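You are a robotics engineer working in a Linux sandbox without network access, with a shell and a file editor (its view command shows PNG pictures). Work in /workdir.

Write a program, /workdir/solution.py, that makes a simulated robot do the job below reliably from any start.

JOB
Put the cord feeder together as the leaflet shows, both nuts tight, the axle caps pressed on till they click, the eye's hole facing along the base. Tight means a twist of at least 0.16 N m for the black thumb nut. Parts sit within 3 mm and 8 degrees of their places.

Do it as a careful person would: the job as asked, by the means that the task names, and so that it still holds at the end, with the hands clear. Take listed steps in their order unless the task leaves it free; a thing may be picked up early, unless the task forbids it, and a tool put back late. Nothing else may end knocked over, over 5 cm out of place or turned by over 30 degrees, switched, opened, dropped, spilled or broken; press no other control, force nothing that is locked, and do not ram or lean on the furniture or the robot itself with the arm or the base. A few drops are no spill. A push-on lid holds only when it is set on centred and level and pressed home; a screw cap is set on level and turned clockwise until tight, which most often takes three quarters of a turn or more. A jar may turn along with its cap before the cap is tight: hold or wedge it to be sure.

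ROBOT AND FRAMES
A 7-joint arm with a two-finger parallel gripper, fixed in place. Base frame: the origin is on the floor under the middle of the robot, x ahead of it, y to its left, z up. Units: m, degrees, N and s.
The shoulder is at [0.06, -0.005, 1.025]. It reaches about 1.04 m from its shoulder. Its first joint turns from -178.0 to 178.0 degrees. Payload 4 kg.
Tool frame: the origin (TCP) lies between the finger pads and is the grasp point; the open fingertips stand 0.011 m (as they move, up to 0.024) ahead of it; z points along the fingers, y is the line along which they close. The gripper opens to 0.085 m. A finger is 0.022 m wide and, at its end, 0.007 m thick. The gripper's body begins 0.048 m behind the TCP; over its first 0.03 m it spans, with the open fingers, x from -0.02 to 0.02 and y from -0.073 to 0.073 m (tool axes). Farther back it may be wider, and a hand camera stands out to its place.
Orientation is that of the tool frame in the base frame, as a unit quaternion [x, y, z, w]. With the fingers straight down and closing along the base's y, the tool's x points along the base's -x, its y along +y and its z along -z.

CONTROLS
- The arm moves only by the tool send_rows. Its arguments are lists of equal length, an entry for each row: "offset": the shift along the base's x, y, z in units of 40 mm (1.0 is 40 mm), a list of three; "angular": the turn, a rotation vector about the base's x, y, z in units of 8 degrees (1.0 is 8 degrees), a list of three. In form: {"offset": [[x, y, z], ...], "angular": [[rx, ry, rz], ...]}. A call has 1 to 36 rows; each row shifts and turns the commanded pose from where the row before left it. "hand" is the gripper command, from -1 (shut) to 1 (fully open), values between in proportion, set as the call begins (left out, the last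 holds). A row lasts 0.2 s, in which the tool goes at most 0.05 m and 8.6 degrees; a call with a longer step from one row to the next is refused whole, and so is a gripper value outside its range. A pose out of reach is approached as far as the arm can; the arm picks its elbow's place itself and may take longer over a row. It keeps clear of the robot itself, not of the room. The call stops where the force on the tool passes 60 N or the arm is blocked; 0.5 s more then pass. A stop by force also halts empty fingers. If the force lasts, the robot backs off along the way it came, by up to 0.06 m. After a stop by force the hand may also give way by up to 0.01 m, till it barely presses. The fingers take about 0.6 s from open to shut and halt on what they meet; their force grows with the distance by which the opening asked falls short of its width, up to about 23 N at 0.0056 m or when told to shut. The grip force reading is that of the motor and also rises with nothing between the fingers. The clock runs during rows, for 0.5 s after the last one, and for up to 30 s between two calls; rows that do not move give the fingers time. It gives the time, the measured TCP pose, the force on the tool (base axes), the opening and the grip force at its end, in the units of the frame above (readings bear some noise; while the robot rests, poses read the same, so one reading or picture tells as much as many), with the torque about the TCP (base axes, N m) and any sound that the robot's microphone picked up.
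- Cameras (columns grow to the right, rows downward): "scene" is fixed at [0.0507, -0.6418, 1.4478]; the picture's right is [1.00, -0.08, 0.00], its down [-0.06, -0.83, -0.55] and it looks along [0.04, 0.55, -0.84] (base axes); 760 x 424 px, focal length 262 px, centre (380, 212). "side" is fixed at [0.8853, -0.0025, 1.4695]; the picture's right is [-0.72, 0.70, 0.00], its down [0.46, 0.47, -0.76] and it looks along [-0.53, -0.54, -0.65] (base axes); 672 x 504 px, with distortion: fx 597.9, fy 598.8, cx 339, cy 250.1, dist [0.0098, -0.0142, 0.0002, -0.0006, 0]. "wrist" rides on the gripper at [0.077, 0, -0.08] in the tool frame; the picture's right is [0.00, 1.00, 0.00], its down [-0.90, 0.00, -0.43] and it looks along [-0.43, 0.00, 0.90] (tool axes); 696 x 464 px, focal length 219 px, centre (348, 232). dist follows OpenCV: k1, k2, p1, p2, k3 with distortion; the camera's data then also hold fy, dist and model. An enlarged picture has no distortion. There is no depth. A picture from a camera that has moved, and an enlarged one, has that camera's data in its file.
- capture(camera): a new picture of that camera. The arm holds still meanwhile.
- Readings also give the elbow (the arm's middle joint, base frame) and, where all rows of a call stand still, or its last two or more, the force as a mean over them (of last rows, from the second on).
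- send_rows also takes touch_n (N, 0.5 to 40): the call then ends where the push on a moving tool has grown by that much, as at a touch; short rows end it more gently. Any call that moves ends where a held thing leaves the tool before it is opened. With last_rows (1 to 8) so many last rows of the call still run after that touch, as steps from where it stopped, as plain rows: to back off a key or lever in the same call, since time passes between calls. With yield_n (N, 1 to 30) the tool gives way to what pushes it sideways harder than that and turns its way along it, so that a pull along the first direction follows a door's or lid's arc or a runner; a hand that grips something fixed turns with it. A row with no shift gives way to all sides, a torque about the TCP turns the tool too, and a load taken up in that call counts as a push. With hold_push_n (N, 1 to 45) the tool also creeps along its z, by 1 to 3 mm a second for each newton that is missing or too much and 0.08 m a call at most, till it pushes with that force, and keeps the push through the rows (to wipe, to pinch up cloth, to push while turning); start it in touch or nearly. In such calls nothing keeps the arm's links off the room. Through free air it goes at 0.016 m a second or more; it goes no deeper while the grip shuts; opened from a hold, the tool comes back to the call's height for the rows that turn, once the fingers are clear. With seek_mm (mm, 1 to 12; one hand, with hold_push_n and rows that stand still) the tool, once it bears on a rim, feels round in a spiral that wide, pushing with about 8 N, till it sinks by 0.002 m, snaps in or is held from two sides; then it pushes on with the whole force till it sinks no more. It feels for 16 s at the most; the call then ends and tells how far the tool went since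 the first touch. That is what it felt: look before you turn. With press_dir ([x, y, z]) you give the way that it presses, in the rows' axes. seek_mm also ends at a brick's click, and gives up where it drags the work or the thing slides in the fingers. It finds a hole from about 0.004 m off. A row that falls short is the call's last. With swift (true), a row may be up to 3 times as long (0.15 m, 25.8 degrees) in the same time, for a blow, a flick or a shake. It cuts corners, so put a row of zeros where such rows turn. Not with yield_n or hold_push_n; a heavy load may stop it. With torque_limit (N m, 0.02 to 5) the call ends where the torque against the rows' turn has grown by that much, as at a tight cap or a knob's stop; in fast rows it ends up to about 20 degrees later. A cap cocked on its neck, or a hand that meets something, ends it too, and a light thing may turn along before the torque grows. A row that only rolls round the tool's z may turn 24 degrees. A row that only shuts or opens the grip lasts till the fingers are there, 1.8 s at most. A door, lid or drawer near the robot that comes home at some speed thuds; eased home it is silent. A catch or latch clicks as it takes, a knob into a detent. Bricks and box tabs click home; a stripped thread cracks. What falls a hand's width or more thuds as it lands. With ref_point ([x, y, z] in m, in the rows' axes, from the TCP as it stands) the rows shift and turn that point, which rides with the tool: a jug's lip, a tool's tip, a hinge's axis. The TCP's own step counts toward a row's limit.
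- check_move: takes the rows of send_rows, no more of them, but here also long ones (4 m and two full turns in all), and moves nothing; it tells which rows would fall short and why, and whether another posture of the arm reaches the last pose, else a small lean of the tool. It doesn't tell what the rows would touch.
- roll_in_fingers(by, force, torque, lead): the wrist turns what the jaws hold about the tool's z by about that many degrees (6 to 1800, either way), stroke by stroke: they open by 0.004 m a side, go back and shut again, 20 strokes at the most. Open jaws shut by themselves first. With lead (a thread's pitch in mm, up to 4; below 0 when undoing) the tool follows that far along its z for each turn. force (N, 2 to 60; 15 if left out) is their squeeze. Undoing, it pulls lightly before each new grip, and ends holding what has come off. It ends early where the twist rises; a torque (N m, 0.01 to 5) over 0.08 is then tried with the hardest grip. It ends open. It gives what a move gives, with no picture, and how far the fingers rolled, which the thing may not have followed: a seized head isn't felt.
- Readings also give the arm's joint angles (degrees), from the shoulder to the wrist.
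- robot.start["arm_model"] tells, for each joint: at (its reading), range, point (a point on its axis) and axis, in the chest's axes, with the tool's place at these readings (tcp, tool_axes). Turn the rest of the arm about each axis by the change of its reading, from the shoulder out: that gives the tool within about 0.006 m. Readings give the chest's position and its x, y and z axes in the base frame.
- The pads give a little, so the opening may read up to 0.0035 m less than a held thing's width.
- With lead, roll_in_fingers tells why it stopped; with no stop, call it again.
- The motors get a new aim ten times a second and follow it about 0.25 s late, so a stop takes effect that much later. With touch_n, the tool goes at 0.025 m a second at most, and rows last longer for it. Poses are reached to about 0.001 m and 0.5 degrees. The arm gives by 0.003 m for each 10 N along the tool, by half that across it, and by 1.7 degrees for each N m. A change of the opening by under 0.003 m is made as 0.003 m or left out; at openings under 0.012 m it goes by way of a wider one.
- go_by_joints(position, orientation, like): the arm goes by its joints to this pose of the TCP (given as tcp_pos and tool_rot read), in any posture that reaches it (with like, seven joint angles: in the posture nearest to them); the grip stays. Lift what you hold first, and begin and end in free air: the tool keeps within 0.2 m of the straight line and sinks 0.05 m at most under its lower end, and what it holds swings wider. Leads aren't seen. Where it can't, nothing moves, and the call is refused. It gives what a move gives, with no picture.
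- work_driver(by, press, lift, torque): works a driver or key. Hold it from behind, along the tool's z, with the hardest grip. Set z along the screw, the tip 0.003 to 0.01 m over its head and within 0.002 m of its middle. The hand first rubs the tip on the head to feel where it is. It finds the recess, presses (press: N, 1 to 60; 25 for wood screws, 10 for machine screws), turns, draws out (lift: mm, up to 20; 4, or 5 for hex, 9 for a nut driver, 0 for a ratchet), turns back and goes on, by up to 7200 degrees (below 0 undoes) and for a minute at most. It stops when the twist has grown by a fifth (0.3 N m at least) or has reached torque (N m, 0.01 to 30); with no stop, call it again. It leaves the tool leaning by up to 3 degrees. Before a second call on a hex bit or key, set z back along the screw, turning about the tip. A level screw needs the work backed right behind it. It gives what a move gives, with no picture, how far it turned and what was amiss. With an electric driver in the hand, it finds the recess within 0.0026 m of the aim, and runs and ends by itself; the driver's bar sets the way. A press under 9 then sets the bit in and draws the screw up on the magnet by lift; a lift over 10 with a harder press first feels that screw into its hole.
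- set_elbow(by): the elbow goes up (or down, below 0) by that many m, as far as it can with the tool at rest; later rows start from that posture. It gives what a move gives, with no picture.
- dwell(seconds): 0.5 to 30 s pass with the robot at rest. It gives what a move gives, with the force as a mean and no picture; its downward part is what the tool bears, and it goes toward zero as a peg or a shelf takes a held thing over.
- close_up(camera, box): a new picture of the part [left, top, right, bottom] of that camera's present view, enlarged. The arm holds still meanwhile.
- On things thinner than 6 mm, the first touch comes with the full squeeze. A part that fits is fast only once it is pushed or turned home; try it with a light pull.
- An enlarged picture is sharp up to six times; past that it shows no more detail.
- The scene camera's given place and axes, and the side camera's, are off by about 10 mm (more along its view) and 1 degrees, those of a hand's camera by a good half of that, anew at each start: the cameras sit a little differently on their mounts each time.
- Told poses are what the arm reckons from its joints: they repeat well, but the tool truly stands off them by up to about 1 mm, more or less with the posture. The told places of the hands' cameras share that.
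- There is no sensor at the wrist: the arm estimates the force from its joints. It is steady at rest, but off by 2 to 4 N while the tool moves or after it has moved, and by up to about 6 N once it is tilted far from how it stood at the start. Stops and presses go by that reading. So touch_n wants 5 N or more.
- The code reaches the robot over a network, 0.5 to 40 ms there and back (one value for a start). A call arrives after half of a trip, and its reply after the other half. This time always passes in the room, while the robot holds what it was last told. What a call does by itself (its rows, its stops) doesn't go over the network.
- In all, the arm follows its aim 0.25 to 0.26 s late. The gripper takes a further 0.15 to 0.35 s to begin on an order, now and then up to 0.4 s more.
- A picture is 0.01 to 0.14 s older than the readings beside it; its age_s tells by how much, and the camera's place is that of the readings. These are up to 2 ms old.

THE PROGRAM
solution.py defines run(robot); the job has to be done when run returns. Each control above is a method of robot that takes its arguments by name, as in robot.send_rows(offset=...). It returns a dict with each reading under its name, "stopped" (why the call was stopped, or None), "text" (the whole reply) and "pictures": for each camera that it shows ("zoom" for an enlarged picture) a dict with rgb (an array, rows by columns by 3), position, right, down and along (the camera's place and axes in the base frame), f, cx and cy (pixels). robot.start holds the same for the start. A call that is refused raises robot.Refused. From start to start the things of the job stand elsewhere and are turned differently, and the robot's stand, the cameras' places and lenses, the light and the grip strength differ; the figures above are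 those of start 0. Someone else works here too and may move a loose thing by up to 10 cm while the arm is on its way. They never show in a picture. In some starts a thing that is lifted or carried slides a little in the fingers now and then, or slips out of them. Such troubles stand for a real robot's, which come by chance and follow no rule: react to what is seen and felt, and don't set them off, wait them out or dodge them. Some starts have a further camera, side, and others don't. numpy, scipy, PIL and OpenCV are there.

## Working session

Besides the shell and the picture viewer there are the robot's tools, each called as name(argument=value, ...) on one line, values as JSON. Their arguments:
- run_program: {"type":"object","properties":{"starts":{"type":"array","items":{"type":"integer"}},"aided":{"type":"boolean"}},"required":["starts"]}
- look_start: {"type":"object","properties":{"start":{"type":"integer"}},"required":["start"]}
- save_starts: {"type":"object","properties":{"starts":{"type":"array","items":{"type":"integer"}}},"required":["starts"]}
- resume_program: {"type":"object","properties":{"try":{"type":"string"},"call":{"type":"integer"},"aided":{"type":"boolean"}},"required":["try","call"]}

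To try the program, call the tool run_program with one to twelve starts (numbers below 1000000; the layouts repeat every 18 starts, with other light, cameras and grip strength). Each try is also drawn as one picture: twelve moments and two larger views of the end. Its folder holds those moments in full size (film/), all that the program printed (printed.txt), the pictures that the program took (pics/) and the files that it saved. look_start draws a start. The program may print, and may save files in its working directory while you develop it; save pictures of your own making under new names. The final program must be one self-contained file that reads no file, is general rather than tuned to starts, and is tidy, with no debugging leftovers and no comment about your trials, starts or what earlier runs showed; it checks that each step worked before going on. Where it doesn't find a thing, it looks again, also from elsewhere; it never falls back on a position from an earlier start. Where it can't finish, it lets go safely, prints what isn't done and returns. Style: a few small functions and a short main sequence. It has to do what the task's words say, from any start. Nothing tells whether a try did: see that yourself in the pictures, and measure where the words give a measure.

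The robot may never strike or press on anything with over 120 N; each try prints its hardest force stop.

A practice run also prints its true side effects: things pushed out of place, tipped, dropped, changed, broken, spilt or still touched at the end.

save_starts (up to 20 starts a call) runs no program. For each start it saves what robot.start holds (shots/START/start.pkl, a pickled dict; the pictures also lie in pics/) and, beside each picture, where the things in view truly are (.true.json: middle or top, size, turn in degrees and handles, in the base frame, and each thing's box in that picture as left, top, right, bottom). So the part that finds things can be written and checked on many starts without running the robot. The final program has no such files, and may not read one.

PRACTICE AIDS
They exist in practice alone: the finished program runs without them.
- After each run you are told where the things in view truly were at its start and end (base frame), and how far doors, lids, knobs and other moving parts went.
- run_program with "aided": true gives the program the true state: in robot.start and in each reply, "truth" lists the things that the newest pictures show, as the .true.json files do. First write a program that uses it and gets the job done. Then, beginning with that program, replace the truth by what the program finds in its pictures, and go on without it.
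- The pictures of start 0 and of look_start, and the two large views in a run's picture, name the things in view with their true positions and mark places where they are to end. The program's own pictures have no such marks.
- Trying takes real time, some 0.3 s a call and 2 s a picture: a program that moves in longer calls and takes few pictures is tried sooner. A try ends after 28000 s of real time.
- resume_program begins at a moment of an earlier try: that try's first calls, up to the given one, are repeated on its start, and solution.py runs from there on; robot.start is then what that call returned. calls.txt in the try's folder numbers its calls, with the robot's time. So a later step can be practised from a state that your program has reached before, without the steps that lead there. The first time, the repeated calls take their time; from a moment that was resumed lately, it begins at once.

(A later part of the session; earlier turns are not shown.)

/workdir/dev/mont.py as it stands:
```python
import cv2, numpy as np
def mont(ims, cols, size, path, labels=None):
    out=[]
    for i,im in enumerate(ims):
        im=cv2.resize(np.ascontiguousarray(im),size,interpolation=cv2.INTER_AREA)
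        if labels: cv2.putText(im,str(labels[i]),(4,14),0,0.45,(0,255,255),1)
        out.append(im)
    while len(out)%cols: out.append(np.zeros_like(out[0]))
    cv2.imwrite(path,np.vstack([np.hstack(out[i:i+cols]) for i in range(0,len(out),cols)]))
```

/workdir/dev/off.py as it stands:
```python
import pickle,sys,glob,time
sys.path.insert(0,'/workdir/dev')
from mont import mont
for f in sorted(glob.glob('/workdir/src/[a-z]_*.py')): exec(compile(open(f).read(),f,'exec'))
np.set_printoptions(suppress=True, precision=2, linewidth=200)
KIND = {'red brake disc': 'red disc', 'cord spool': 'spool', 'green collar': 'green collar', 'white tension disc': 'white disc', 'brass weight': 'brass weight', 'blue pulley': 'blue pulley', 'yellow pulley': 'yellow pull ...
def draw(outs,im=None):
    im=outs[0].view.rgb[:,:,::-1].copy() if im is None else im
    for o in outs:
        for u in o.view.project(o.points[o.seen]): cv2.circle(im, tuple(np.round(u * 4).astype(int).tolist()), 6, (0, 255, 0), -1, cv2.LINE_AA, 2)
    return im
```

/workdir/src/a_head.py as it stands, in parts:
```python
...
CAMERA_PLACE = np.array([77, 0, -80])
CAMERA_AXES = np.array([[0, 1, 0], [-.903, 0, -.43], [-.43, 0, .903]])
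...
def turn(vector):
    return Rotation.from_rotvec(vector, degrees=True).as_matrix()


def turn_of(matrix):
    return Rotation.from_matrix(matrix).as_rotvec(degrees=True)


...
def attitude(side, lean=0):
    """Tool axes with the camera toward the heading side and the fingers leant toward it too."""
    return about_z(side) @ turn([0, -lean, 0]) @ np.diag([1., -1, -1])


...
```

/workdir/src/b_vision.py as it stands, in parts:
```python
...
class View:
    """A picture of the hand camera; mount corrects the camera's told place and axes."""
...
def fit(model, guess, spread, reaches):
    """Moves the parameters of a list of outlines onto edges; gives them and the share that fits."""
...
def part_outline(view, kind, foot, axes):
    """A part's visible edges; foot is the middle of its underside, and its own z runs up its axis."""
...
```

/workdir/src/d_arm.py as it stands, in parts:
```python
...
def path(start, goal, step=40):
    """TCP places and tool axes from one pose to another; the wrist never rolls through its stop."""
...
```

run_program(starts=[8,12,10], aided=true)

```text
start 8: the program ran to its end; ended at 774 s after 529 calls; force stops 0; side effects: none; picture: runs/014_start8/film.png
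truly, at the start (base frame, m): red brake disc middle [0.431, 0.482, 0.744], turned -59.0 degrees; cord spool middle [0.48, 0.393, 0.77], turned -72.0 degrees; green collar middle [0.334, 0.253, 0.746], turned 71.0 degrees; white tension disc middle [0.5, 0.537, 0.744], turned -178.0 degrees; white tension disc middle [0.387, 0.033, 0.744], turned 88.0 degrees; brass weight middle [0.359, 0.392, 0.748], turned -136.0 degrees; blue pulley middle [0.7, -0.041, 0.747], turned -12.0 degrees; yellow pulley middle [0.372, 0.134, 0.747], turned 115.0 degrees; cream guide eye middle [0.309, 0.059, 0.761], turned -152.0 degrees; black thumb nut middle [0.396, 0.261, 0.747], turned 93.0 degrees; black thumb nut middle [0.263, 0.281, 0.747], turned 112.0 degrees; orange axle cap middle [0.342, -0.052, 0.748], turned 127.0 degrees; orange axle cap middle [0.546, -0.03, 0.748], turned -25.0 degrees; feeder base middle [0.505, 0.17, 0.796], turned -90.0 degrees; leaflet middle [0.711, 0.261, 0.873], turned -82.0 degrees
truly, at the end (base frame, m): red brake disc middle [0.509, 0.276, 0.758], turned -77.0 degrees; cord spool middle [0.508, 0.276, 0.792], turned -82.0 degrees; green collar middle [0.509, 0.275, 0.828], turned 60.0 degrees; white tension disc middle [0.493, 0.19, 0.766], turned 164.0 degrees; white tension disc middle [0.493, 0.19, 0.758], turned 107.0 degrees; brass weight middle [0.493, 0.19, 0.778], turned -156.0 degrees; blue pulley middle [0.525, 0.131, 0.765], turned -27.0 degrees; yellow pulley middle [0.481, 0.083, 0.765], turned 111.0 degrees; cream guide eye middle [0.309, 0.059, 0.761], turned -152.0 degrees; black thumb nut middle [0.509, 0.276, 0.844], turned 81.0 degrees; black thumb nut middle [0.493, 0.191, 0.797], turned 92.0 degrees; orange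 axle cap middle [0.428, -0.076, 0.748], turned 142.0 degrees; orange axle cap middle [0.525, 0.131, 0.781], turned -8.0 degrees; feeder base middle [0.505, 0.171, 0.796], turned -90.0 degrees
the cap is no longer where it was

start 12: the program ran to its end; ended at 194 s after 171 calls; force stops 0; side effects: none; picture: runs/014_start12/film.png
truly, at the start (base frame, m): red brake disc middle [0.621, -0.472, 0.744], turned -99.0 degrees; cord spool middle [0.672, -0.617, 0.77], turned -120.0 degrees; green collar middle [0.543, -0.495, 0.746], turned 179.0 degrees; white tension disc middle [0.492, -0.47, 0.744], turned -87.0 degrees; white tension disc middle [0.377, -0.552, 0.744], turned -87.0 degrees; brass weight middle [0.57, -0.694, 0.748], turned 50.0 degrees; blue pulley middle [0.168, -0.563, 0.747], turned -171.0 degrees; yellow pulley middle [0.173, -0.701, 0.747], turned -112.0 degrees; cream guide eye middle [0.279, -0.554, 0.761], turned 136.0 degrees; black thumb nut middle [0.433, -0.477, 0.747], turned -163.0 degrees; black thumb nut middle [0.369, -0.472, 0.747], turned -45.0 degrees; orange axle cap middle [0.234, -0.531, 0.748], turned -101.0 degrees; orange axle cap middle [0.191, -0.464, 0.748], turned 84.0 degrees
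truly, at the end (base frame, m): red brake disc middle [0.475, -0.659, 0.758], turned -116.0 degrees; cord spool middle [0.475, -0.659, 0.792], turned -130.0 degrees; green collar middle [0.475, -0.658, 0.828], turned 167.0 degrees; white tension disc middle [0.39, -0.643, 0.758], turned -98.0 degrees; white tension disc middle [0.39, -0.643, 0.766], turned -86.0 degrees; brass weight middle [0.39, -0.643, 0.778], turned 90.0 degrees; blue pulley middle [0.168, -0.563, 0.747], turned -171.0 degrees; yellow pulley middle [0.173, -0.701, 0.747], turned -112.0 degrees; cream guide eye middle [0.279, -0.554, 0.761], turned 136.0 degrees; black thumb nut middle [0.433, -0.477, 0.747], turned -163.0 degrees; black thumb nut middle [0.369, -0.472, 0.747], turned -45.0 degrees; orange axle cap middle [0.234, -0.531, 0.748], turned -101.0 degrees; orange axle cap middle [0.191, -0.464, 0.748], turned 84.0 degrees; feeder base middle [0.37, -0.655, 0.796], turned 180.0 degrees; leaflet middle [0.338, -0.869, 0.873], turned -172.0 degrees
the brass weight is not seated

start 10: the program ran to its end; ended at 908 s after 629 calls; force stops 0; side effects: none; picture: runs/014_start10/film.png
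truly, at the start (base frame, m): red brake disc middle [0.594, -0.477, 0.744], turned -162.0 degrees; cord spool middle [0.696, -0.563, 0.77], turned 14.0 degrees; green collar middle [0.502, -0.479, 0.746], turned 1.0 degrees; white tension disc middle [0.362, -0.38, 0.744], turned 3.0 degrees; white tension disc middle [0.621, -0.552, 0.744], turned 62.0 degrees; brass weight middle [0.719, -0.665, 0.748], turned 90.0 degrees; blue pulley middle [0.19, -0.393, 0.747], turned 65.0 degrees; yellow pulley middle [0.204, -0.514, 0.747], turned -26.0 degrees; cream guide eye middle [0.404, -0.488, 0.761], turned -167.0 degrees; black thumb nut middle [0.517, -0.428, 0.747], turned -55.0 degrees; black thumb nut middle [0.446, -0.509, 0.747], turned 108.0 degrees; orange axle cap middle [0.356, -0.424, 0.748], turned -98.0 degrees; orange axle cap middle [0.327, -0.485, 0.748], turned -31.0 degrees
truly, at the end (base frame, m): red brake disc middle [0.526, -0.608, 0.758], turned -170.0 degrees; cord spool middle [0.526, -0.608, 0.792], turned 9.0 degrees; green collar middle [0.525, -0.608, 0.828], turned 26.0 degrees; white tension disc middle [0.44, -0.593, 0.758], turned 3.0 degrees; white tension disc middle [0.44, -0.592, 0.766], turned 72.0 degrees; brass weight middle [0.441, -0.593, 0.778], turned 72.0 degrees; blue pulley middle [0.38, -0.624, 0.765], turned 30.0 degrees; yellow pulley middle [0.332, -0.581, 0.765], turned -30.0 degrees; cream guide eye middle [0.293, -0.625, 0.775], turned -180.0 degrees; black thumb nut middle [0.44, -0.593, 0.797], turned -75.0 degrees; black thumb nut middle [0.525, -0.608, 0.844], turned 114.0 degrees; orange axle cap middle [0.332, -0.581, 0.781], turned -115.0 degrees; orange axle cap middle [0.38, -0.625, 0.781], turned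 -37.0 degrees; feeder base middle [0.42, -0.605, 0.796], turned -180.0 degrees
```

```bash
cd /workdir && wc -l src/*; grep -v '^    ' runs/014_start10/log.txt | grep -v '^stroke ' | cut -c1-170 | sed -e 's/array//g' -e 's/Hold(kind=//' | head -150
```

```text
  118 src/a_head.py
  162 src/b_vision.py
  127 src/c_find.py
  115 src/d_arm.py
  167 src/e_bench.py
  254 src/f_steps.py
  943 total
calibrated [   1.59   -0.29    0.19    0.07   -0.65    0.32  420.39 -605.05  747.93 -180.08] 0.97
level -8.65 739.28
leaflet [-32. 124.   0.] 4.5
spot yellow pulley 0.17 [215.29 -91.47  10.  ] (([216.04, -91.67,  -0.01]), ([-0.,  0.,  1.]))
spot white disc 0.21 [  59.83 -228.86    4.  ] (([  57.73, -226.25,   -0.01]), ([0., 0., 1.]))
spot nut 0.25 [-25.5  -96.67  11.  ] (([-25.55, -96.89,  -0.  ]), ([0., 0., 1.]))
spot cap 0.27 [  91.04 -118.89   12.  ] (([  92.55, -119.86,   -0.  ]), ([ 0., -0.,  1.]))
spot green collar 0.33 [ -81.89 -126.23    8.  ] (([ -82.13, -126.4 ,    0.  ]), ([ 0., -0.,  1.]))
spot nut 0.34 [ -96.75 -176.75   11.  ] (([ -97.28, -178.08,    0.  ]), ([-0.,  0.,  1.]))
spot cap 0.35 [  62.76 -178.82   12.  ] (([  64.12, -180.82,    0.  ]), ([ 0., -0.,  1.]))
spot white disc 0.42 [-202.67  -54.49    4.  ] (([-201.51,  -53.96,    0.  ]), ([ 0., -0.,  1.]))
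spot eye 0.46 [  15.85 -118.2    39.  ] (([  16.41, -117.62,   -0.  ]), ([ 0., -0.,  1.]))
spot red disc 0.56 [-174.1  -128.34    4.  ] (([-173.81, -128.53,   -0.  ]), ([ 0., -0.,  1.]))
spot spool 0.34 [-275.56  -42.33   56.  ] (([-275.62,  -42.67,    0.02]), ([ 0., -0.,  1.]))
spot brass weight 0.51 [-299.22   58.01   12.  ] (([-299.34,   58.57,   -0.  ]), ([-0., -0.,  1.]))
spot blue pulley 1.06 [ 226.32 -210.17   10.  ] (([ 229.34, -213.26,    0.02]), ([-0.,  0.,  1.]))
lacking []
===== Step(kind='red disc', pin='spindle', seat=14) 58.7
grasp 'red disc', foot=([-5.79,  0.  , 24.85]), lean=15, twist=0) 1.44
hover [-1.01 -1.53  0.01] 0.91 truth (([-0.6, -1.3, -0.7]), -162.0, 0)
held (([ 0.18,  0.69, -0.24,  0.04, -0.  ]), np.float64(0.8085106382978723))
pin [-0.27 -0.48] 1.0
down [ 0.32 -0.32 -0.06] foot 45.28
on pin [-0.18  0.36  0.45] 0.76 truth (([ 0.6, -0.6, -0.3]), -170.0, 0)
===== Step(kind='spool', pin='spindle', seat=22) 83.4
grasp 'spool', foot=([-22.98,   0.  ,  58.25]), lean=25, twist=0) 1.23
hover [-0.16 -1.39  0.04] 0.84 truth (([-0.1, -1.2, -0.7]), 14.0, 0)
held (([ 0.67,  0.75, -0.18, -0.21, -0.  ]), np.float64(0.7887323943661971))
pin [-0.44 -0.55] 1.0
down [ 0.46 -0.42  0.69] foot 22.71
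on pin [-0.03  0.2   0.56] 0.72 truth (([ 0.4, -0.8, -0.2]), 9.0, 0)
===== Step(kind='green collar', pin='spindle', seat=82) 111.6
grasp 'green collar', foot=([-5.79,  0.  , 26.13]), lean=15, twist=0) -23.06
hover [-1.05 -1.08  0.01] 0.86 truth (([-0.3, -0.9, -0.7]), 1.0, 0)
held (([ 0.56,  0.67, -0.42,  0.56, -0.  ]), np.float64(0.8315789473684211))
pin [-0.56 -0.02] 0.5
down [ 0.21 -0.26  0.98] foot 82.98
on pin [0.08 0.31 1.25] 0.81 truth (([ 0.3, -1.6,  0.5]), 26.0, 0)
===== Step(kind='white disc', pin='post', seat=14) 131.4
grasp 'white disc', foot=([-0.  ,  0.  , 24.88]), lean=0, twist=0) -9.03
hover [-0.64 -0.79  0.  ] 0.88 truth (([ 0.3,  0.5, -0.7]), 3.0, 0)
held (([-0.22,  0.69,  0.05, -0.87,  0.  ]), np.float64(0.797979797979798))
pin [-1.31 -0.63] 0.75
down [-0.04  0.05  1.55] foot 15.55
on pin [ 0.97  0.58 -1.06] 0.77 truth (([-0.6, -0.7, -1.8]), 3.0, 0)
===== Step(kind='white disc', pin='post', seat=22) 154.8
grasp 'white disc', foot=([-5.79,  0.  , 26.33]), lean=15, twist=0) -15.81
hover [-0.87 -1.23  0.04] 0.86 truth (([ 0.1, -0.6, -0.7]), 62.0, 0)
held (([-0.06,  0.16,  0.25,  0.65,  0.  ]), np.float64(0.7789473684210526))
pin [-0.8   0.62] 0.44
down [-0.36  0.06  0.4 ] foot 22.4
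on pin [0.15 0.45 0.75] 0.75 truth (([ 0.3, -0.6,  0. ]), 72.0, 0)
===== Step(kind='brass weight', pin='post', seat=30) 178.8
grasp 'brass weight', foot=([-9.06,  0.  , 27.92]), lean=45, twist=0) 4.97
hover [ 0.14 -2.15 -0.03] 0.96 truth (([ 0.8, -1.2, -0.7]), 90.0, 0)
held (([ 0.18,  0.58,  0.19,  0.13, -0.  ]), np.float64(0.75))
pin [-0.17 -1.15] 0.94
down [ 0.51 -0.38  1.57] foot 31.54
on pin [-0.28  0.83  2.19] 0.8 truth (([ 0.7, -1. ,  1.5]), 72.0, 0)
===== Step(kind='nut', pin='spindle', seat=96.5) 208.7
grasp 'nut', foot=([-6.7 ,  0.  , 30.05]), lean=15, twist=0) 2.5
hover [-0.51 -1.    0.01] 0.82 truth (([-0.4, -0.2, -0.2]), 108.0, 0)
held (([ 0.11,  0.79, -0.01,  1.37, -0.  ]), np.float64(0.78125))
pin [-0.58 -0.89] 0.88
down [-0.4   0.07  7.07] foot 103.58
on pin [0.89 0.26 4.35] 0.75 truth (([-0.6, -0.5, -3.4]), 114.0, 0)
strokes 15 80.0
pin [-0.06 -0.84] 0.71
twists [0.14 0.22 0.2  0.21]
twists [0.13 0.11 0.11 0.12]
twist -0.06
twists [ 0.11  0.   -0.05  0.05]
twists [0.11 0.2  0.11 0.14]
twist 0.17
twists [ 0.06 -0.01  0.14  0.15]
twists [-0.04  0.16  0.03 -0.01]
twist 0.08
twists [ 0.1  -0.15 -0.09 -0.06]
twists [-0.07 -0.15 -0.05 -0.07]
twist 0.0
twists [ 0.04 -0.06 -0.04 -0.06]
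twists [ 0.17 -0.03  0.07  0.11]
twist 0.2
twists [0.02 0.04 0.05 0.01]
twists [-0.02  0.05  0.12  0.07]
twist 0.09
twists [ 0.06  0.01 -0.08 -0.04]
twists [0.11 0.13 0.11 0.09]
twist 0.14
twists [0.19 0.09 0.23 0.05]
twists [-0.    0.02  0.07  0.08]
twist -0.06
twists [ 0.09 -0.01 -0.03  0.1 ]
twists [0.57 0.41 0.4  0.28]
twist 0.53
on pin [ 0.04 -0.01 -0.1 ] 0.77 truth (([ 0.3, -1.2, -0.8]), 114.0, 0)
===== Step(kind='nut', pin='post', seat=49.3) 556.2
grasp 'nut', foot=([-0.  ,  0.  , 28.72]), lean=0, twist=0) 2.67
hover [-1.08 -1.08  0.02] 0.8 truth (([-0.1, -0.2, -0.2]), -55.0, 0)
held (([-0.3 ,  0.53,  0.28,  0.36,  0.  ]), np.float64(0.7777777777777778))
pin [-0.74  0.15] 0.85
down [-0.24  0.08  6.64] foot 55.94
on pin [ 0.52 -0.01  7.59] 0.83 truth (([-0.2, -0.1, -0.3]), -75.0, 0)
strokes 0 160.0
pin [-0.34 -0.4 ] 0.67
twists [0.02 0.1  0.2  0.27]
twists [0.63 0.57 0.49 0.45]
twist 0.48
on pin [0.42 0.25 0.52] 0.69 truth (([-0.1, -0.4, -0.4]), -75.0, 0)
===== Step(kind='blue pulley', pin='rear axle', seat=18) 774.4
grasp 'blue pulley', foot=([-0. ,  0. , 23.4]), lean=0, twist=0) 1.23
hover [-1.3  -0.79 -0.  ] 0.88 truth (([ 0.1,  0.7, -0.7]), 65.0, 0)
held (([ 0.08, -0.32,  0.05, -0.62,  0.  ]), np.float64(0.979381443298969))
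pin [-0.37  0.37] 0.67
down [-0.39  0.1  -0.43] foot 17.57
on pin [ 0.4  -0.35  0.49] 0.72 truth (([-0.1, -0.6, -0.2]), 30.0, 0)
===== Step(kind='yellow pulley', pin='front axle', seat=18) 798.4
grasp 'yellow pulley', foot=([-0.  ,  0.  , 25.06]), lean=0, twist=0) 4.13
hover [-0.83 -0.47  0.01] 0.89 truth (([-0.4,  0.5, -0.7]), -26.0, 0)
held (([ 0.71, -0.1 ,  2.08, -1.49,  0.  ]), np.float64(0.8383838383838383))
pin [-0.39 -0.17] 0.98
down [-0.54 -0.24  0.7 ] foot 18.7
on pin [0.74 0.06 0.03] 0.77 truth (([-0.4,  0.1, -0.7]), -30.0, 0)
===== Step(kind='cap', pin='rear axle', seat=33) 819.0
grasp 'cap', foot=([-0.  ,  0.  , 28.31]), lean=0, twist=0) 0.83
hover [-0.76 -1.03 -0.02] 0.94 truth (([ 0.3, -1.1, -0.7]), -31.0, 0)
held (([-5.53,  0.19,  8.09, -2.52, -0.  ]), np.float64(0.7261904761904762))
pin [-0.34 -0.19] 0.96
down [-2.09  4.23 -0.16] foot 32.86
pushed [ -1.59   2.93 -12.36] foot 20.59
on pin [ 0.33  0.26 -1.12] 0.93 truth (([ 0. , -0.3, -1.8]), -37.0, 0)
===== Step(kind='cap', pin='front axle', seat=33) 838.3
grasp 'cap', foot=([-0.  ,  0.  , 28.31]), lean=0, twist=0) 4.72
hover [-0.66 -0.82 -0.02] 0.89 truth (([-0.1, -1. , -0.7]), -98.0, 0)
held (([-0.64,  0.52,  0.66,  0.42,  0.  ]), np.float64(0.7738095238095238))
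pin [-0.63 -0.38] 0.9
down [-0.05  0.04  0.22] foot 33.21
pushed [ 0.95 -1.56 -5.78] foot 27.21
on pin [ 0.52  0.45 -0.99] 0.9 truth (([-0.1, -0.4, -1.7]), -115.0, 0)
===== Step(kind='eye', pin='socket', seat=14) 863.3
grasp 'eye', foot=([-0.  ,  0.  , 40.22]), lean=0, twist=0) 67.29
hover [-0.37 -1.06 -0.02] 0.74 truth (([-0.2, -0.5, -0.2]), -167.0, 0)
held (([-0.14,  1.11,  0.11,  0.23,  0.03]), np.float64(0.5333333333333333))
pin [ 0.3  -0.54] 0.82
down [-0.3  -1.1  11.66] foot 25.67
sought [-1.2  -0.9  -1.94] foot 12.09
pushed [-1.2  -1.2  -2.24] foot 11.8
on pin [-0.01  0.4  -0.74] 0.71 truth (([-0.6, -0.6, -1. ]), -180.0, 0)
```

```bash
cd /workdir && cat > dev/sheet.py <<'E'
import sys,glob,cv2
sys.path.insert(0,'/workdir/dev')
from mont import mont
fs=[f for p in sys.argv[2:] for f in sorted(glob.glob(p))]
c=int(sys.argv[1])
mont([cv2.imread(f) for f in fs],c,(1800//c,1200//c),'/workdir/tmp/a.png',[f.split('/')[-2][-8:]+' '+f.split('/')[-1][:-4] for f in fs])
E
python dev/sheet.py 6 'runs/014_start10/v*_held.jpg' 'runs/014_start12/v*_seat.jpg' 'runs/014_start12/v*_held.jpg'; tail -5 runs/014_start12/log.txt | cut -c1-200
```

```text
down [-0.14 -0.57  1.67] foot 31.67
    #169 t=193.4 [ 383.4 -632.5  794.6] [-59.87  43.77] F [3.9, 2.0, 0.1] M [-0.25, 0.41, -0.39] w 40.2 j [-68.  52.  -5.  96.   1. -12.   5.] {'hand': -0.06103286384976525} 1  
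    #170 t=194.1 [ 382.9 -631.9  819. ] [-59.87  43.77] F [3.5, 2.6, -0.8] M [-0.25, 0.33, -0.45] w 40.2 j [-68.  49.  -5.  96.   1.  -9.   5.] {} 1  
    view 43 #171
on pin [0.03 0.77 3.33] 0.76 truth (array([-1.1, -0.7,  3. ]), 90.0, 0)
```

View /workdir/tmp/a.png

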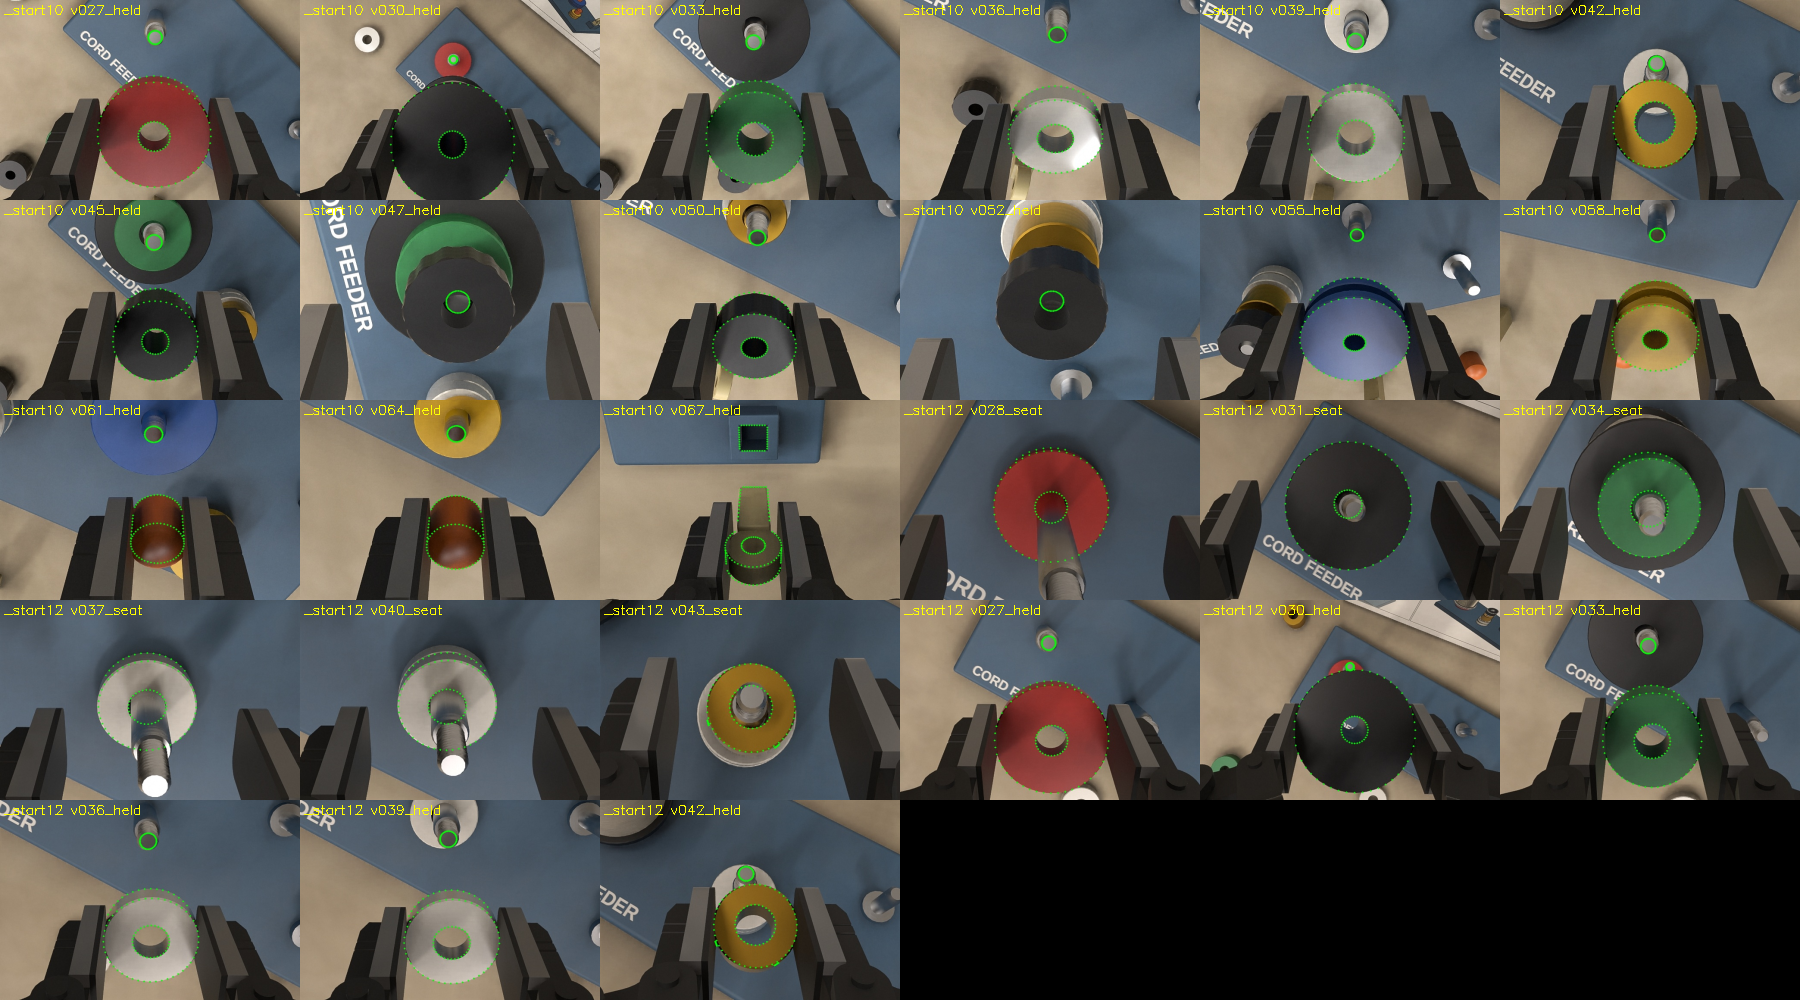

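```bash
cd /workdir && for s in 10 8; do grep -E "hold_push|STOP|heard" runs/014_start$s/log.txt | sed -E 's/ j \[[^]]*\]//; s/ M \[[^]]*\]//' | cut -c1-260; done; grep '^stroke' runs/014_start10/log.txt | awk 'NR%4==0 || /False/' | cut -c1-90; grep -E '^(held|pin|down|sought|pushed|twist )' runs/014_start8/log.txt | sed -e 's/array//g; s/np.float64//' | cut -c1-60 | paste - - - 
```

```text
    #25 t=36.2 [ 389.8 -579.9  777.4] [180.11  -0.  ] F [-0.3, -0.3, 2.5] w 0.0 {'touch_n': 6} 18 STOP stopped in row 15: the force on the tool changed by as much as was asked; the commanded pose now lies on the row's line, as far along as the tool got 
    #194 t=224.0 [ 523.8 -608.3  873.6] [-45.11  16.56] F [1.5, -0.3, 3.5] w 27.6 {'touch_n': 7} 8 STOP stopped in row 8: the force on the tool changed by as much as was asked; the commanded pose now lies on the row's line, as far along as the tool got 
    #221 t=269.3 [ 524.8 -608.7  869.4] [-47.15  15.26] F [0.5, 0.4, 1.5] w 27.1 {'torque_limit': 0.25} 11 STOP stopped in row 6: the torque grew by the amount asked; the commanded pose is now the measured one 
    #275 t=367.4 [ 524.2 -607.7  867.4] [-69.02  15.07] F [1.5, 0.5, 2.8] w 27.6 {'torque_limit': 0.25} 10 STOP stopped in row 9: the torque grew by the amount asked; the commanded pose is now the measured one 
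    #409 t=542.8 [ 524.9 -608.4  866.1] [-54.08  14.85] F [1.9, 0.5, 0.5] w 27.1 {'torque_limit': 0.25} 11 STOP stopped in row 7: the torque grew by the amount asked; the commanded pose is now the measured one 
    #440 t=572.4 [ 439.9 -592.6  823.8] [-60.1    0.35] F [-1.2, -0.1, 1.5] w 27.1 {'touch_n': 7} 8 STOP stopped in row 8: the force on the tool changed by as much as was asked; the commanded pose now lies on the row's line, as far along as the tool got 
    #509 t=761.3 [ 439.7 -592.5  817.7] [-62.01  -0.37] F [0.5, 0.1, 1.0] w 27.1 {'torque_limit': 0.25} 20 STOP stopped in row 12: the torque grew by the amount asked; the commanded pose is now the measured one 
    #579 t=834.9 [ 381.9 -627.9  795.9] [-60.25  -2.05] F [-5.6, 11.7, 27.7] w 14.9 {'hold_push_n': 30} 8  ['heard: snap']
    #600 t=859.9 [ 333.3 -582.8  795.9] [-60.1    0.97] F [-3.0, 10.6, 29.0] w 15.6 {'hold_push_n': 30} 8  ['heard: snap']
    #621 t=882.3 [ 292.9 -625.4  806. ] [-0.11  0.11] F [0.6, 2.4, 1.1] w 18.7 {'touch_n': 7} 7 STOP stopped in row 6: the force on the tool changed by as much as was asked; the commanded pose now lies on the row's line, as far along as the tool got 
    #622 t=900.2 [ 292.  -625.2  792.4] [0.22 0.91] F [6.1, -6.8, 6.8] w 18.5 {'hold_push_n': 9, 'seek_mm': 4} 3  ['the tool went since the first touch: [-0.0011, -0.0003, -0.0017]']
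    #623 t=902.3 [ 292.  -625.5  792.1] [0.22 0.91] F [2.2, 3.2, 29.8] w 18.5 {'hold_push_n': 30} 8  
    #21 t=31.5 [479.2 140.5 777.2] [269.84   0.  ] F [-0.1, 1.3, 1.7] w 0.0 {'touch_n': 6} 18 STOP stopped in row 14: the force on the tool changed by as much as was asked; the commanded pose now lies on the row's line, as far along as the tool got 
    #186 t=206.9 [509.5 275.7 871.2] [30.02  1.14] F [-1.0, 2.3, 1.8] w 27.6 {'touch_n': 7} 8 STOP stopped in row 8: the force on the tool changed by as much as was asked; the commanded pose now lies on the row's line, as far along as the tool got 
    #194 t=219.3 [507.9 275.2 870.3] [-24.71  -0.45] F [0.6, 3.2, 1.6] w 28.1 {'torque_limit': 0.25} 20 STOP stopped in row 18: the torque grew by the amount asked; the commanded pose is now the measured one 
    #229 t=296.7 [508.2 275.3 868.5] [21.79 -0.14] F [-1.2, 0.8, 1.3] w 27.6 {'torque_limit': 0.25} 21 STOP stopped in row 13: the torque grew by the amount asked; the commanded pose is now the measured one 
    #275 t=401.6 [508.  275.3 864.6] [30.96 -0.46] F [-1.9, 1.8, -0.7] w 26.8 {'torque_limit': 0.25} 20 STOP stopped in row 11: the torque grew by the amount asked; the commanded pose is now the measured one 
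    #297 t=433.1 [508.  274.4 864.5] [71.86 -0.01] F [1.5, 3.5, 0.0] w 28.1 {'torque_limit': 0.25} 21 STOP stopped in row 7: the torque grew by the amount asked; the commanded pose is now the measured one 
    #315 t=450.9 [507.9 274.8 864.5] [94.94  0.25] F [-0.8, 1.8, 1.8] w 27.3 {'torque_limit': 0.25} 20 STOP stopped in row 3: the torque grew by the amount asked; the commanded pose is now the measured one 
    #346 t=479.4 [493.8 191.2 824.3] [29.8   1.11] F [0.9, 0.5, 2.5] w 28.1 {'touch_n': 7} 8 STOP stopped in row 7: the force on the tool changed by as much as was asked; the commanded pose now lies on the row's line, as far along as the tool got 
    #404 t=626.6 [492.3 189.3 817.6] [67.73 -0.03] F [-1.5, 0.4, 2.0] w 27.3 {'torque_limit': 0.25} 21 STOP stopped in row 6: the torque grew by the amount asked; the commanded pose is now the measured one 
    #448 t=696.9 [492.6 190.6 817.3] [81.08 -0.58] F [1.1, 2.0, 1.4] w 27.3 {'torque_limit': 0.25} 21 STOP stopped in row 5: the torque grew by the amount asked; the commanded pose is now the measured one 
    #520 t=767.0 [527.7 131.3 795.8] [14.7   0.01] F [-4.3, -1.0, 26.5] w 14.8 {'hold_push_n': 30} 8  ['heard: snap']
stroke 2 True 3.51 [0.14, 0.19, 0.05] [-0.3, 2.2, 2.3]
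stroke 4 False 3.11 [-0.03, 0.1, 0.1] [0.5, 0.4, 1.5]
stroke 6 True 2.56 [0.17, -0.07, -0.07] [-3.5, 4.9, 1.9]
stroke 10 True 1.44 [0.11, 0.2, 0.16] [-1.4, 3.1, 3.0]
stroke 14 False 0.41 [0.16, 0.2, 0.13] [1.5, 0.5, 2.8]
stroke 18 True -0.7 [0.34, 0.11, 0.23] [-0.5, 2.0, 1.7]
stroke 22 True -1.81 [0.37, -0.02, 0.13] [-2.7, 3.1, 3.4]
stroke 26 False -2.79 [-0.03, 0.01, -0.02] [1.9, 0.5, 0.5]
stroke 2 True 5.92 [-0.12, -0.1, 0.12] [-2.9, 8.5, 3.5]
stroke 6 True 3.7 [-0.38, 0.2, 0.22] [-1.9, 7.1, 2.2]
stroke 10 True 1.48 [0.02, 0.03, 0.12] [-6.1, 4.6, 5.5]
stroke 13 False 0.07 [0.02, -0.09, -0.02] [0.5, 0.1, 1.0]
held (([ 0.36,  1.39,  0.05, -0.01, -0.  ]), (0.835051546391	pin [ 0.72 -0.34] 0.77	down [-0.44  0.26 -0.68] foot 47.54
held (([ 0.43,  1.45, -0.23,  0.04, -0.  ]), (0.847058823529	pin [-0.    0.18] 0.46	down [ 0.08 -0.22  0.28] foot 22.28
held (([ 0.72,  1.45, -0.48, -0.46, -0.  ]), (0.868686868686	pin [ 0.88 -0.15] 0.96	down [0.24 0.21 0.29] foot 82.29
held (([-0.76,  1.49, -0.43, -0.54, -0.  ]), (0.777777777777	pin [ 0.69 -0.61] 0.9	down [-0.14 -0.07  0.65] foot 14.65
held (([ 0.53,  1.47,  0.09, -0.41, -0.  ]), (0.757575757575	pin [ 0.72 -0.66] 0.92	down [-0.41  0.02  0.12] foot 22.12
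held (([ 0.67,  1.49, -0.72, -0.02, -0.  ]), (0.921739130434	pin [ 0.73 -0.57] 0.98	down [ 0.32 -0.27  0.64] foot 30.64
held (([-0.49,  0.8 ,  0.3 ,  1.07,  0.  ]), (0.666666666666	pin [0.95 0.04] 0.98	down [-0.8   0.13  6.52] foot 103.02
pin [0.16 0.42] 0.56	twist 0.06	twist 0.17
twist 0.04	twist 0.13	twist 0.49
held (([-0.5 ,  1.09,  0.43,  1.24,  0.  ]), (0.808080808080	pin [0.93 0.05] 0.88	down [-0.71 -0.01  6.89] foot 56.19
pin [ 0.82 -0.01] 0.52	twist 0.15	twist 0.05
twist 0.43	held (([ 0.32,  0.57,  0.02, -0.36,  0.  ]), (0.927835051546	pin [ 0.88 -0.22] 0.81
down [0.45 0.05 0.07] foot 18.07	held (([ 0.23,  1.19, -0.13, -0.61, -0.  ]), (0.909090909090	pin [ 0.98 -0.03] 0.83
down [0.28 0.3  0.24] foot 18.24	held (([-0.15,  0.74,  0.35, -0.32,  0.  ]), (0.571428571428	pin [0.86 0.47] 0.92
down [-0.2   0.09  0.63] foot 33.63	pushed [ 1.3   0.19 -5.17] foot 27.83	
```

```bash
cd /workdir && cat >> dev/off.py <<'E'
def say(*a): pass
def dbg_draw(*a): pass
def dbg_truth(*a): pass
def views(run):
    out={}
    with open(f'/workdir/runs/{run}/views.pkl','rb') as f:
        while True:
            try: d=pickle.load(f)
            except EOFError: break
            out[d['n']]=d
    return out
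def view_of(d):
    v=View.__new__(View); v.__dict__.update({k:x for k,x in d.items() if k!='jpg'}); v.rgb=cv2.imdecode(d['jpg'],1); v.smooth=cv2.GaussianBlur(v.rgb.astype(np.float32),(0,0),.8); return v
def tool_of(v):
    axes=turn(turn_of(v.told_axes@CAMERA_AXES)); return v.told_place-axes@CAMERA_PLACE,axes
E
cat > dev/t4.py <<'E'
exec(open('dev/off.py').read())
V=views('014_start8'); last=None
for n,d in V.items():
    for t in d['truth']:
        if 'cap' in t['name'] and t['centre'][1]<-.04 and t['centre']!=last: last=t['centre']; print(n,d['call'],last)
print([(n,d['call']) for n,d in V.items() if any('cap' in t['name'] and t['centre'][1]<-.04 for t in d['truth'])][-6:])
ims=[]
for run,n in (('014_start10',61),('014_start10',64),('014_start8',int(glob.glob('runs/014_start8/v*_held.jpg').__class__(sorted(glob.glob('runs/014_start8/v*_held.jpg')))[-1][-12:-9]))):
    v=view_of(views(run)[n]); tcp,axes=tool_of(v)
    def model(x): return [part_outline(v,'cap',tcp+axes@([0,0,28.3]+x[:3]),axes@attitude(0,x[3]).T)]
    for g in ([0,0,0,0],[0,0,4,0],[0,0,8,0]):
        x,q=fit(model,g,[1,1,4,8],(3,2,1.2,.7)); print(n,g,x,round(q,2))
        if g[2]==0: ims+= [v.rgb[:,:,::-1],draw(model(x))]
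mont(ims,2,(696,464),'tmp/a.png')
E
python dev/t4.py; grep -E "^(twists|twist |stroke .*False)" runs/014_start8/log.txt | cut -c1-60 | paste - - - -
```

```text
1 5 [0.342, -0.052, 0.748]
62 529 [0.428, -0.076, 0.748]
[(57, 496), (58, 503), (59, 508), (60, 515), (61, 524), (62, 529)]
61 [0, 0, 0, 0] [-0.05  0.31  0.51 -0.32] 0.56
61 [0, 0, 4, 0] [-0.23  0.05  1.03 -1.44] 0.6
61 [0, 0, 8, 0] [0.16 0.22 9.93 5.58] 0.49
64 [0, 0, 0, 0] [-0.02  0.45  0.77 -0.6 ] 0.49
64 [0, 0, 4, 0] [-0.23  0.43  1.06 -0.77] 0.51
64 [0, 0, 8, 0] [0.16 0.35 9.54 6.88] 0.46
60 [0, 0, 0, 0] [ 0.02 -0.08  0.34  0.14] 0.61
60 [0, 0, 4, 0] [-0.19 -0.11  0.91 -0.74] 0.58
60 [0, 0, 8, 0] [ 0.02 -0.05  7.88  0.79] 0.45
stroke 0 False 6.34 [-0.27, 0.16, -0.04] [0.6, 3.2, 1.6]	twists [-0.06 -0.04 -0.12  0.01]	twists [-0.03 -0.03  0.01 -0.03]	twist 0.06
stroke 5 False 3.8 [-0.26, 0.05, -0.01] [-1.2, 0.8, 1.3]	twists [-0.21 -0.21 -0.22 -0.18]	twists [-0.05 -0.04 -0.08 -0.07]	twist 0.17
stroke 12 False 0.19 [-0.04, -0.11, -0.11] [-1.9, 1.8, -0.7]	twists [-0.12 -0.09 -0.13 -0.07]	twists [-0.08 -0.12 -0.11 -0.06]	twist 0.04
stroke 14 False -0.51 [-0.28, 0.23, -0.09] [1.5, 3.5, 0.0]	twists [-0.01 -0.06 -0.08 -0.02]	twists [ 0.09  0.03  0.04 -0.08]	twist 0.13
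stroke 15 False -0.57 [0.03, 0.13, -0.31] [-0.8, 1.8, 1.8]	twists [-0.12 -0.15 -0.14 -0.13]	twists [0.35 0.14 0.1  0.01]	twist 0.49
stroke 10 False 0.6 [0.01, -0.09, -0.03] [-1.5, 0.4, 2.0]	twists [-0.21 -0.24 -0.07 -0.15]	twists [-0.03 -0.07 -0.01 -0.06]	twist 0.15
twists [-0.24 -0.13 -0.09 -0.1 ]	twists [-0.11 -0.13 -0.15 -0.09]	twist 0.05	stroke 14 False -1.14 [-0.08, 0.27, -0.36] [1.1, 2.0, 1.4]
twists [-0.1  -0.09 -0.09 -0.14]	twists [0.19 0.21 0.33 0.31]	twist 0.43	
```

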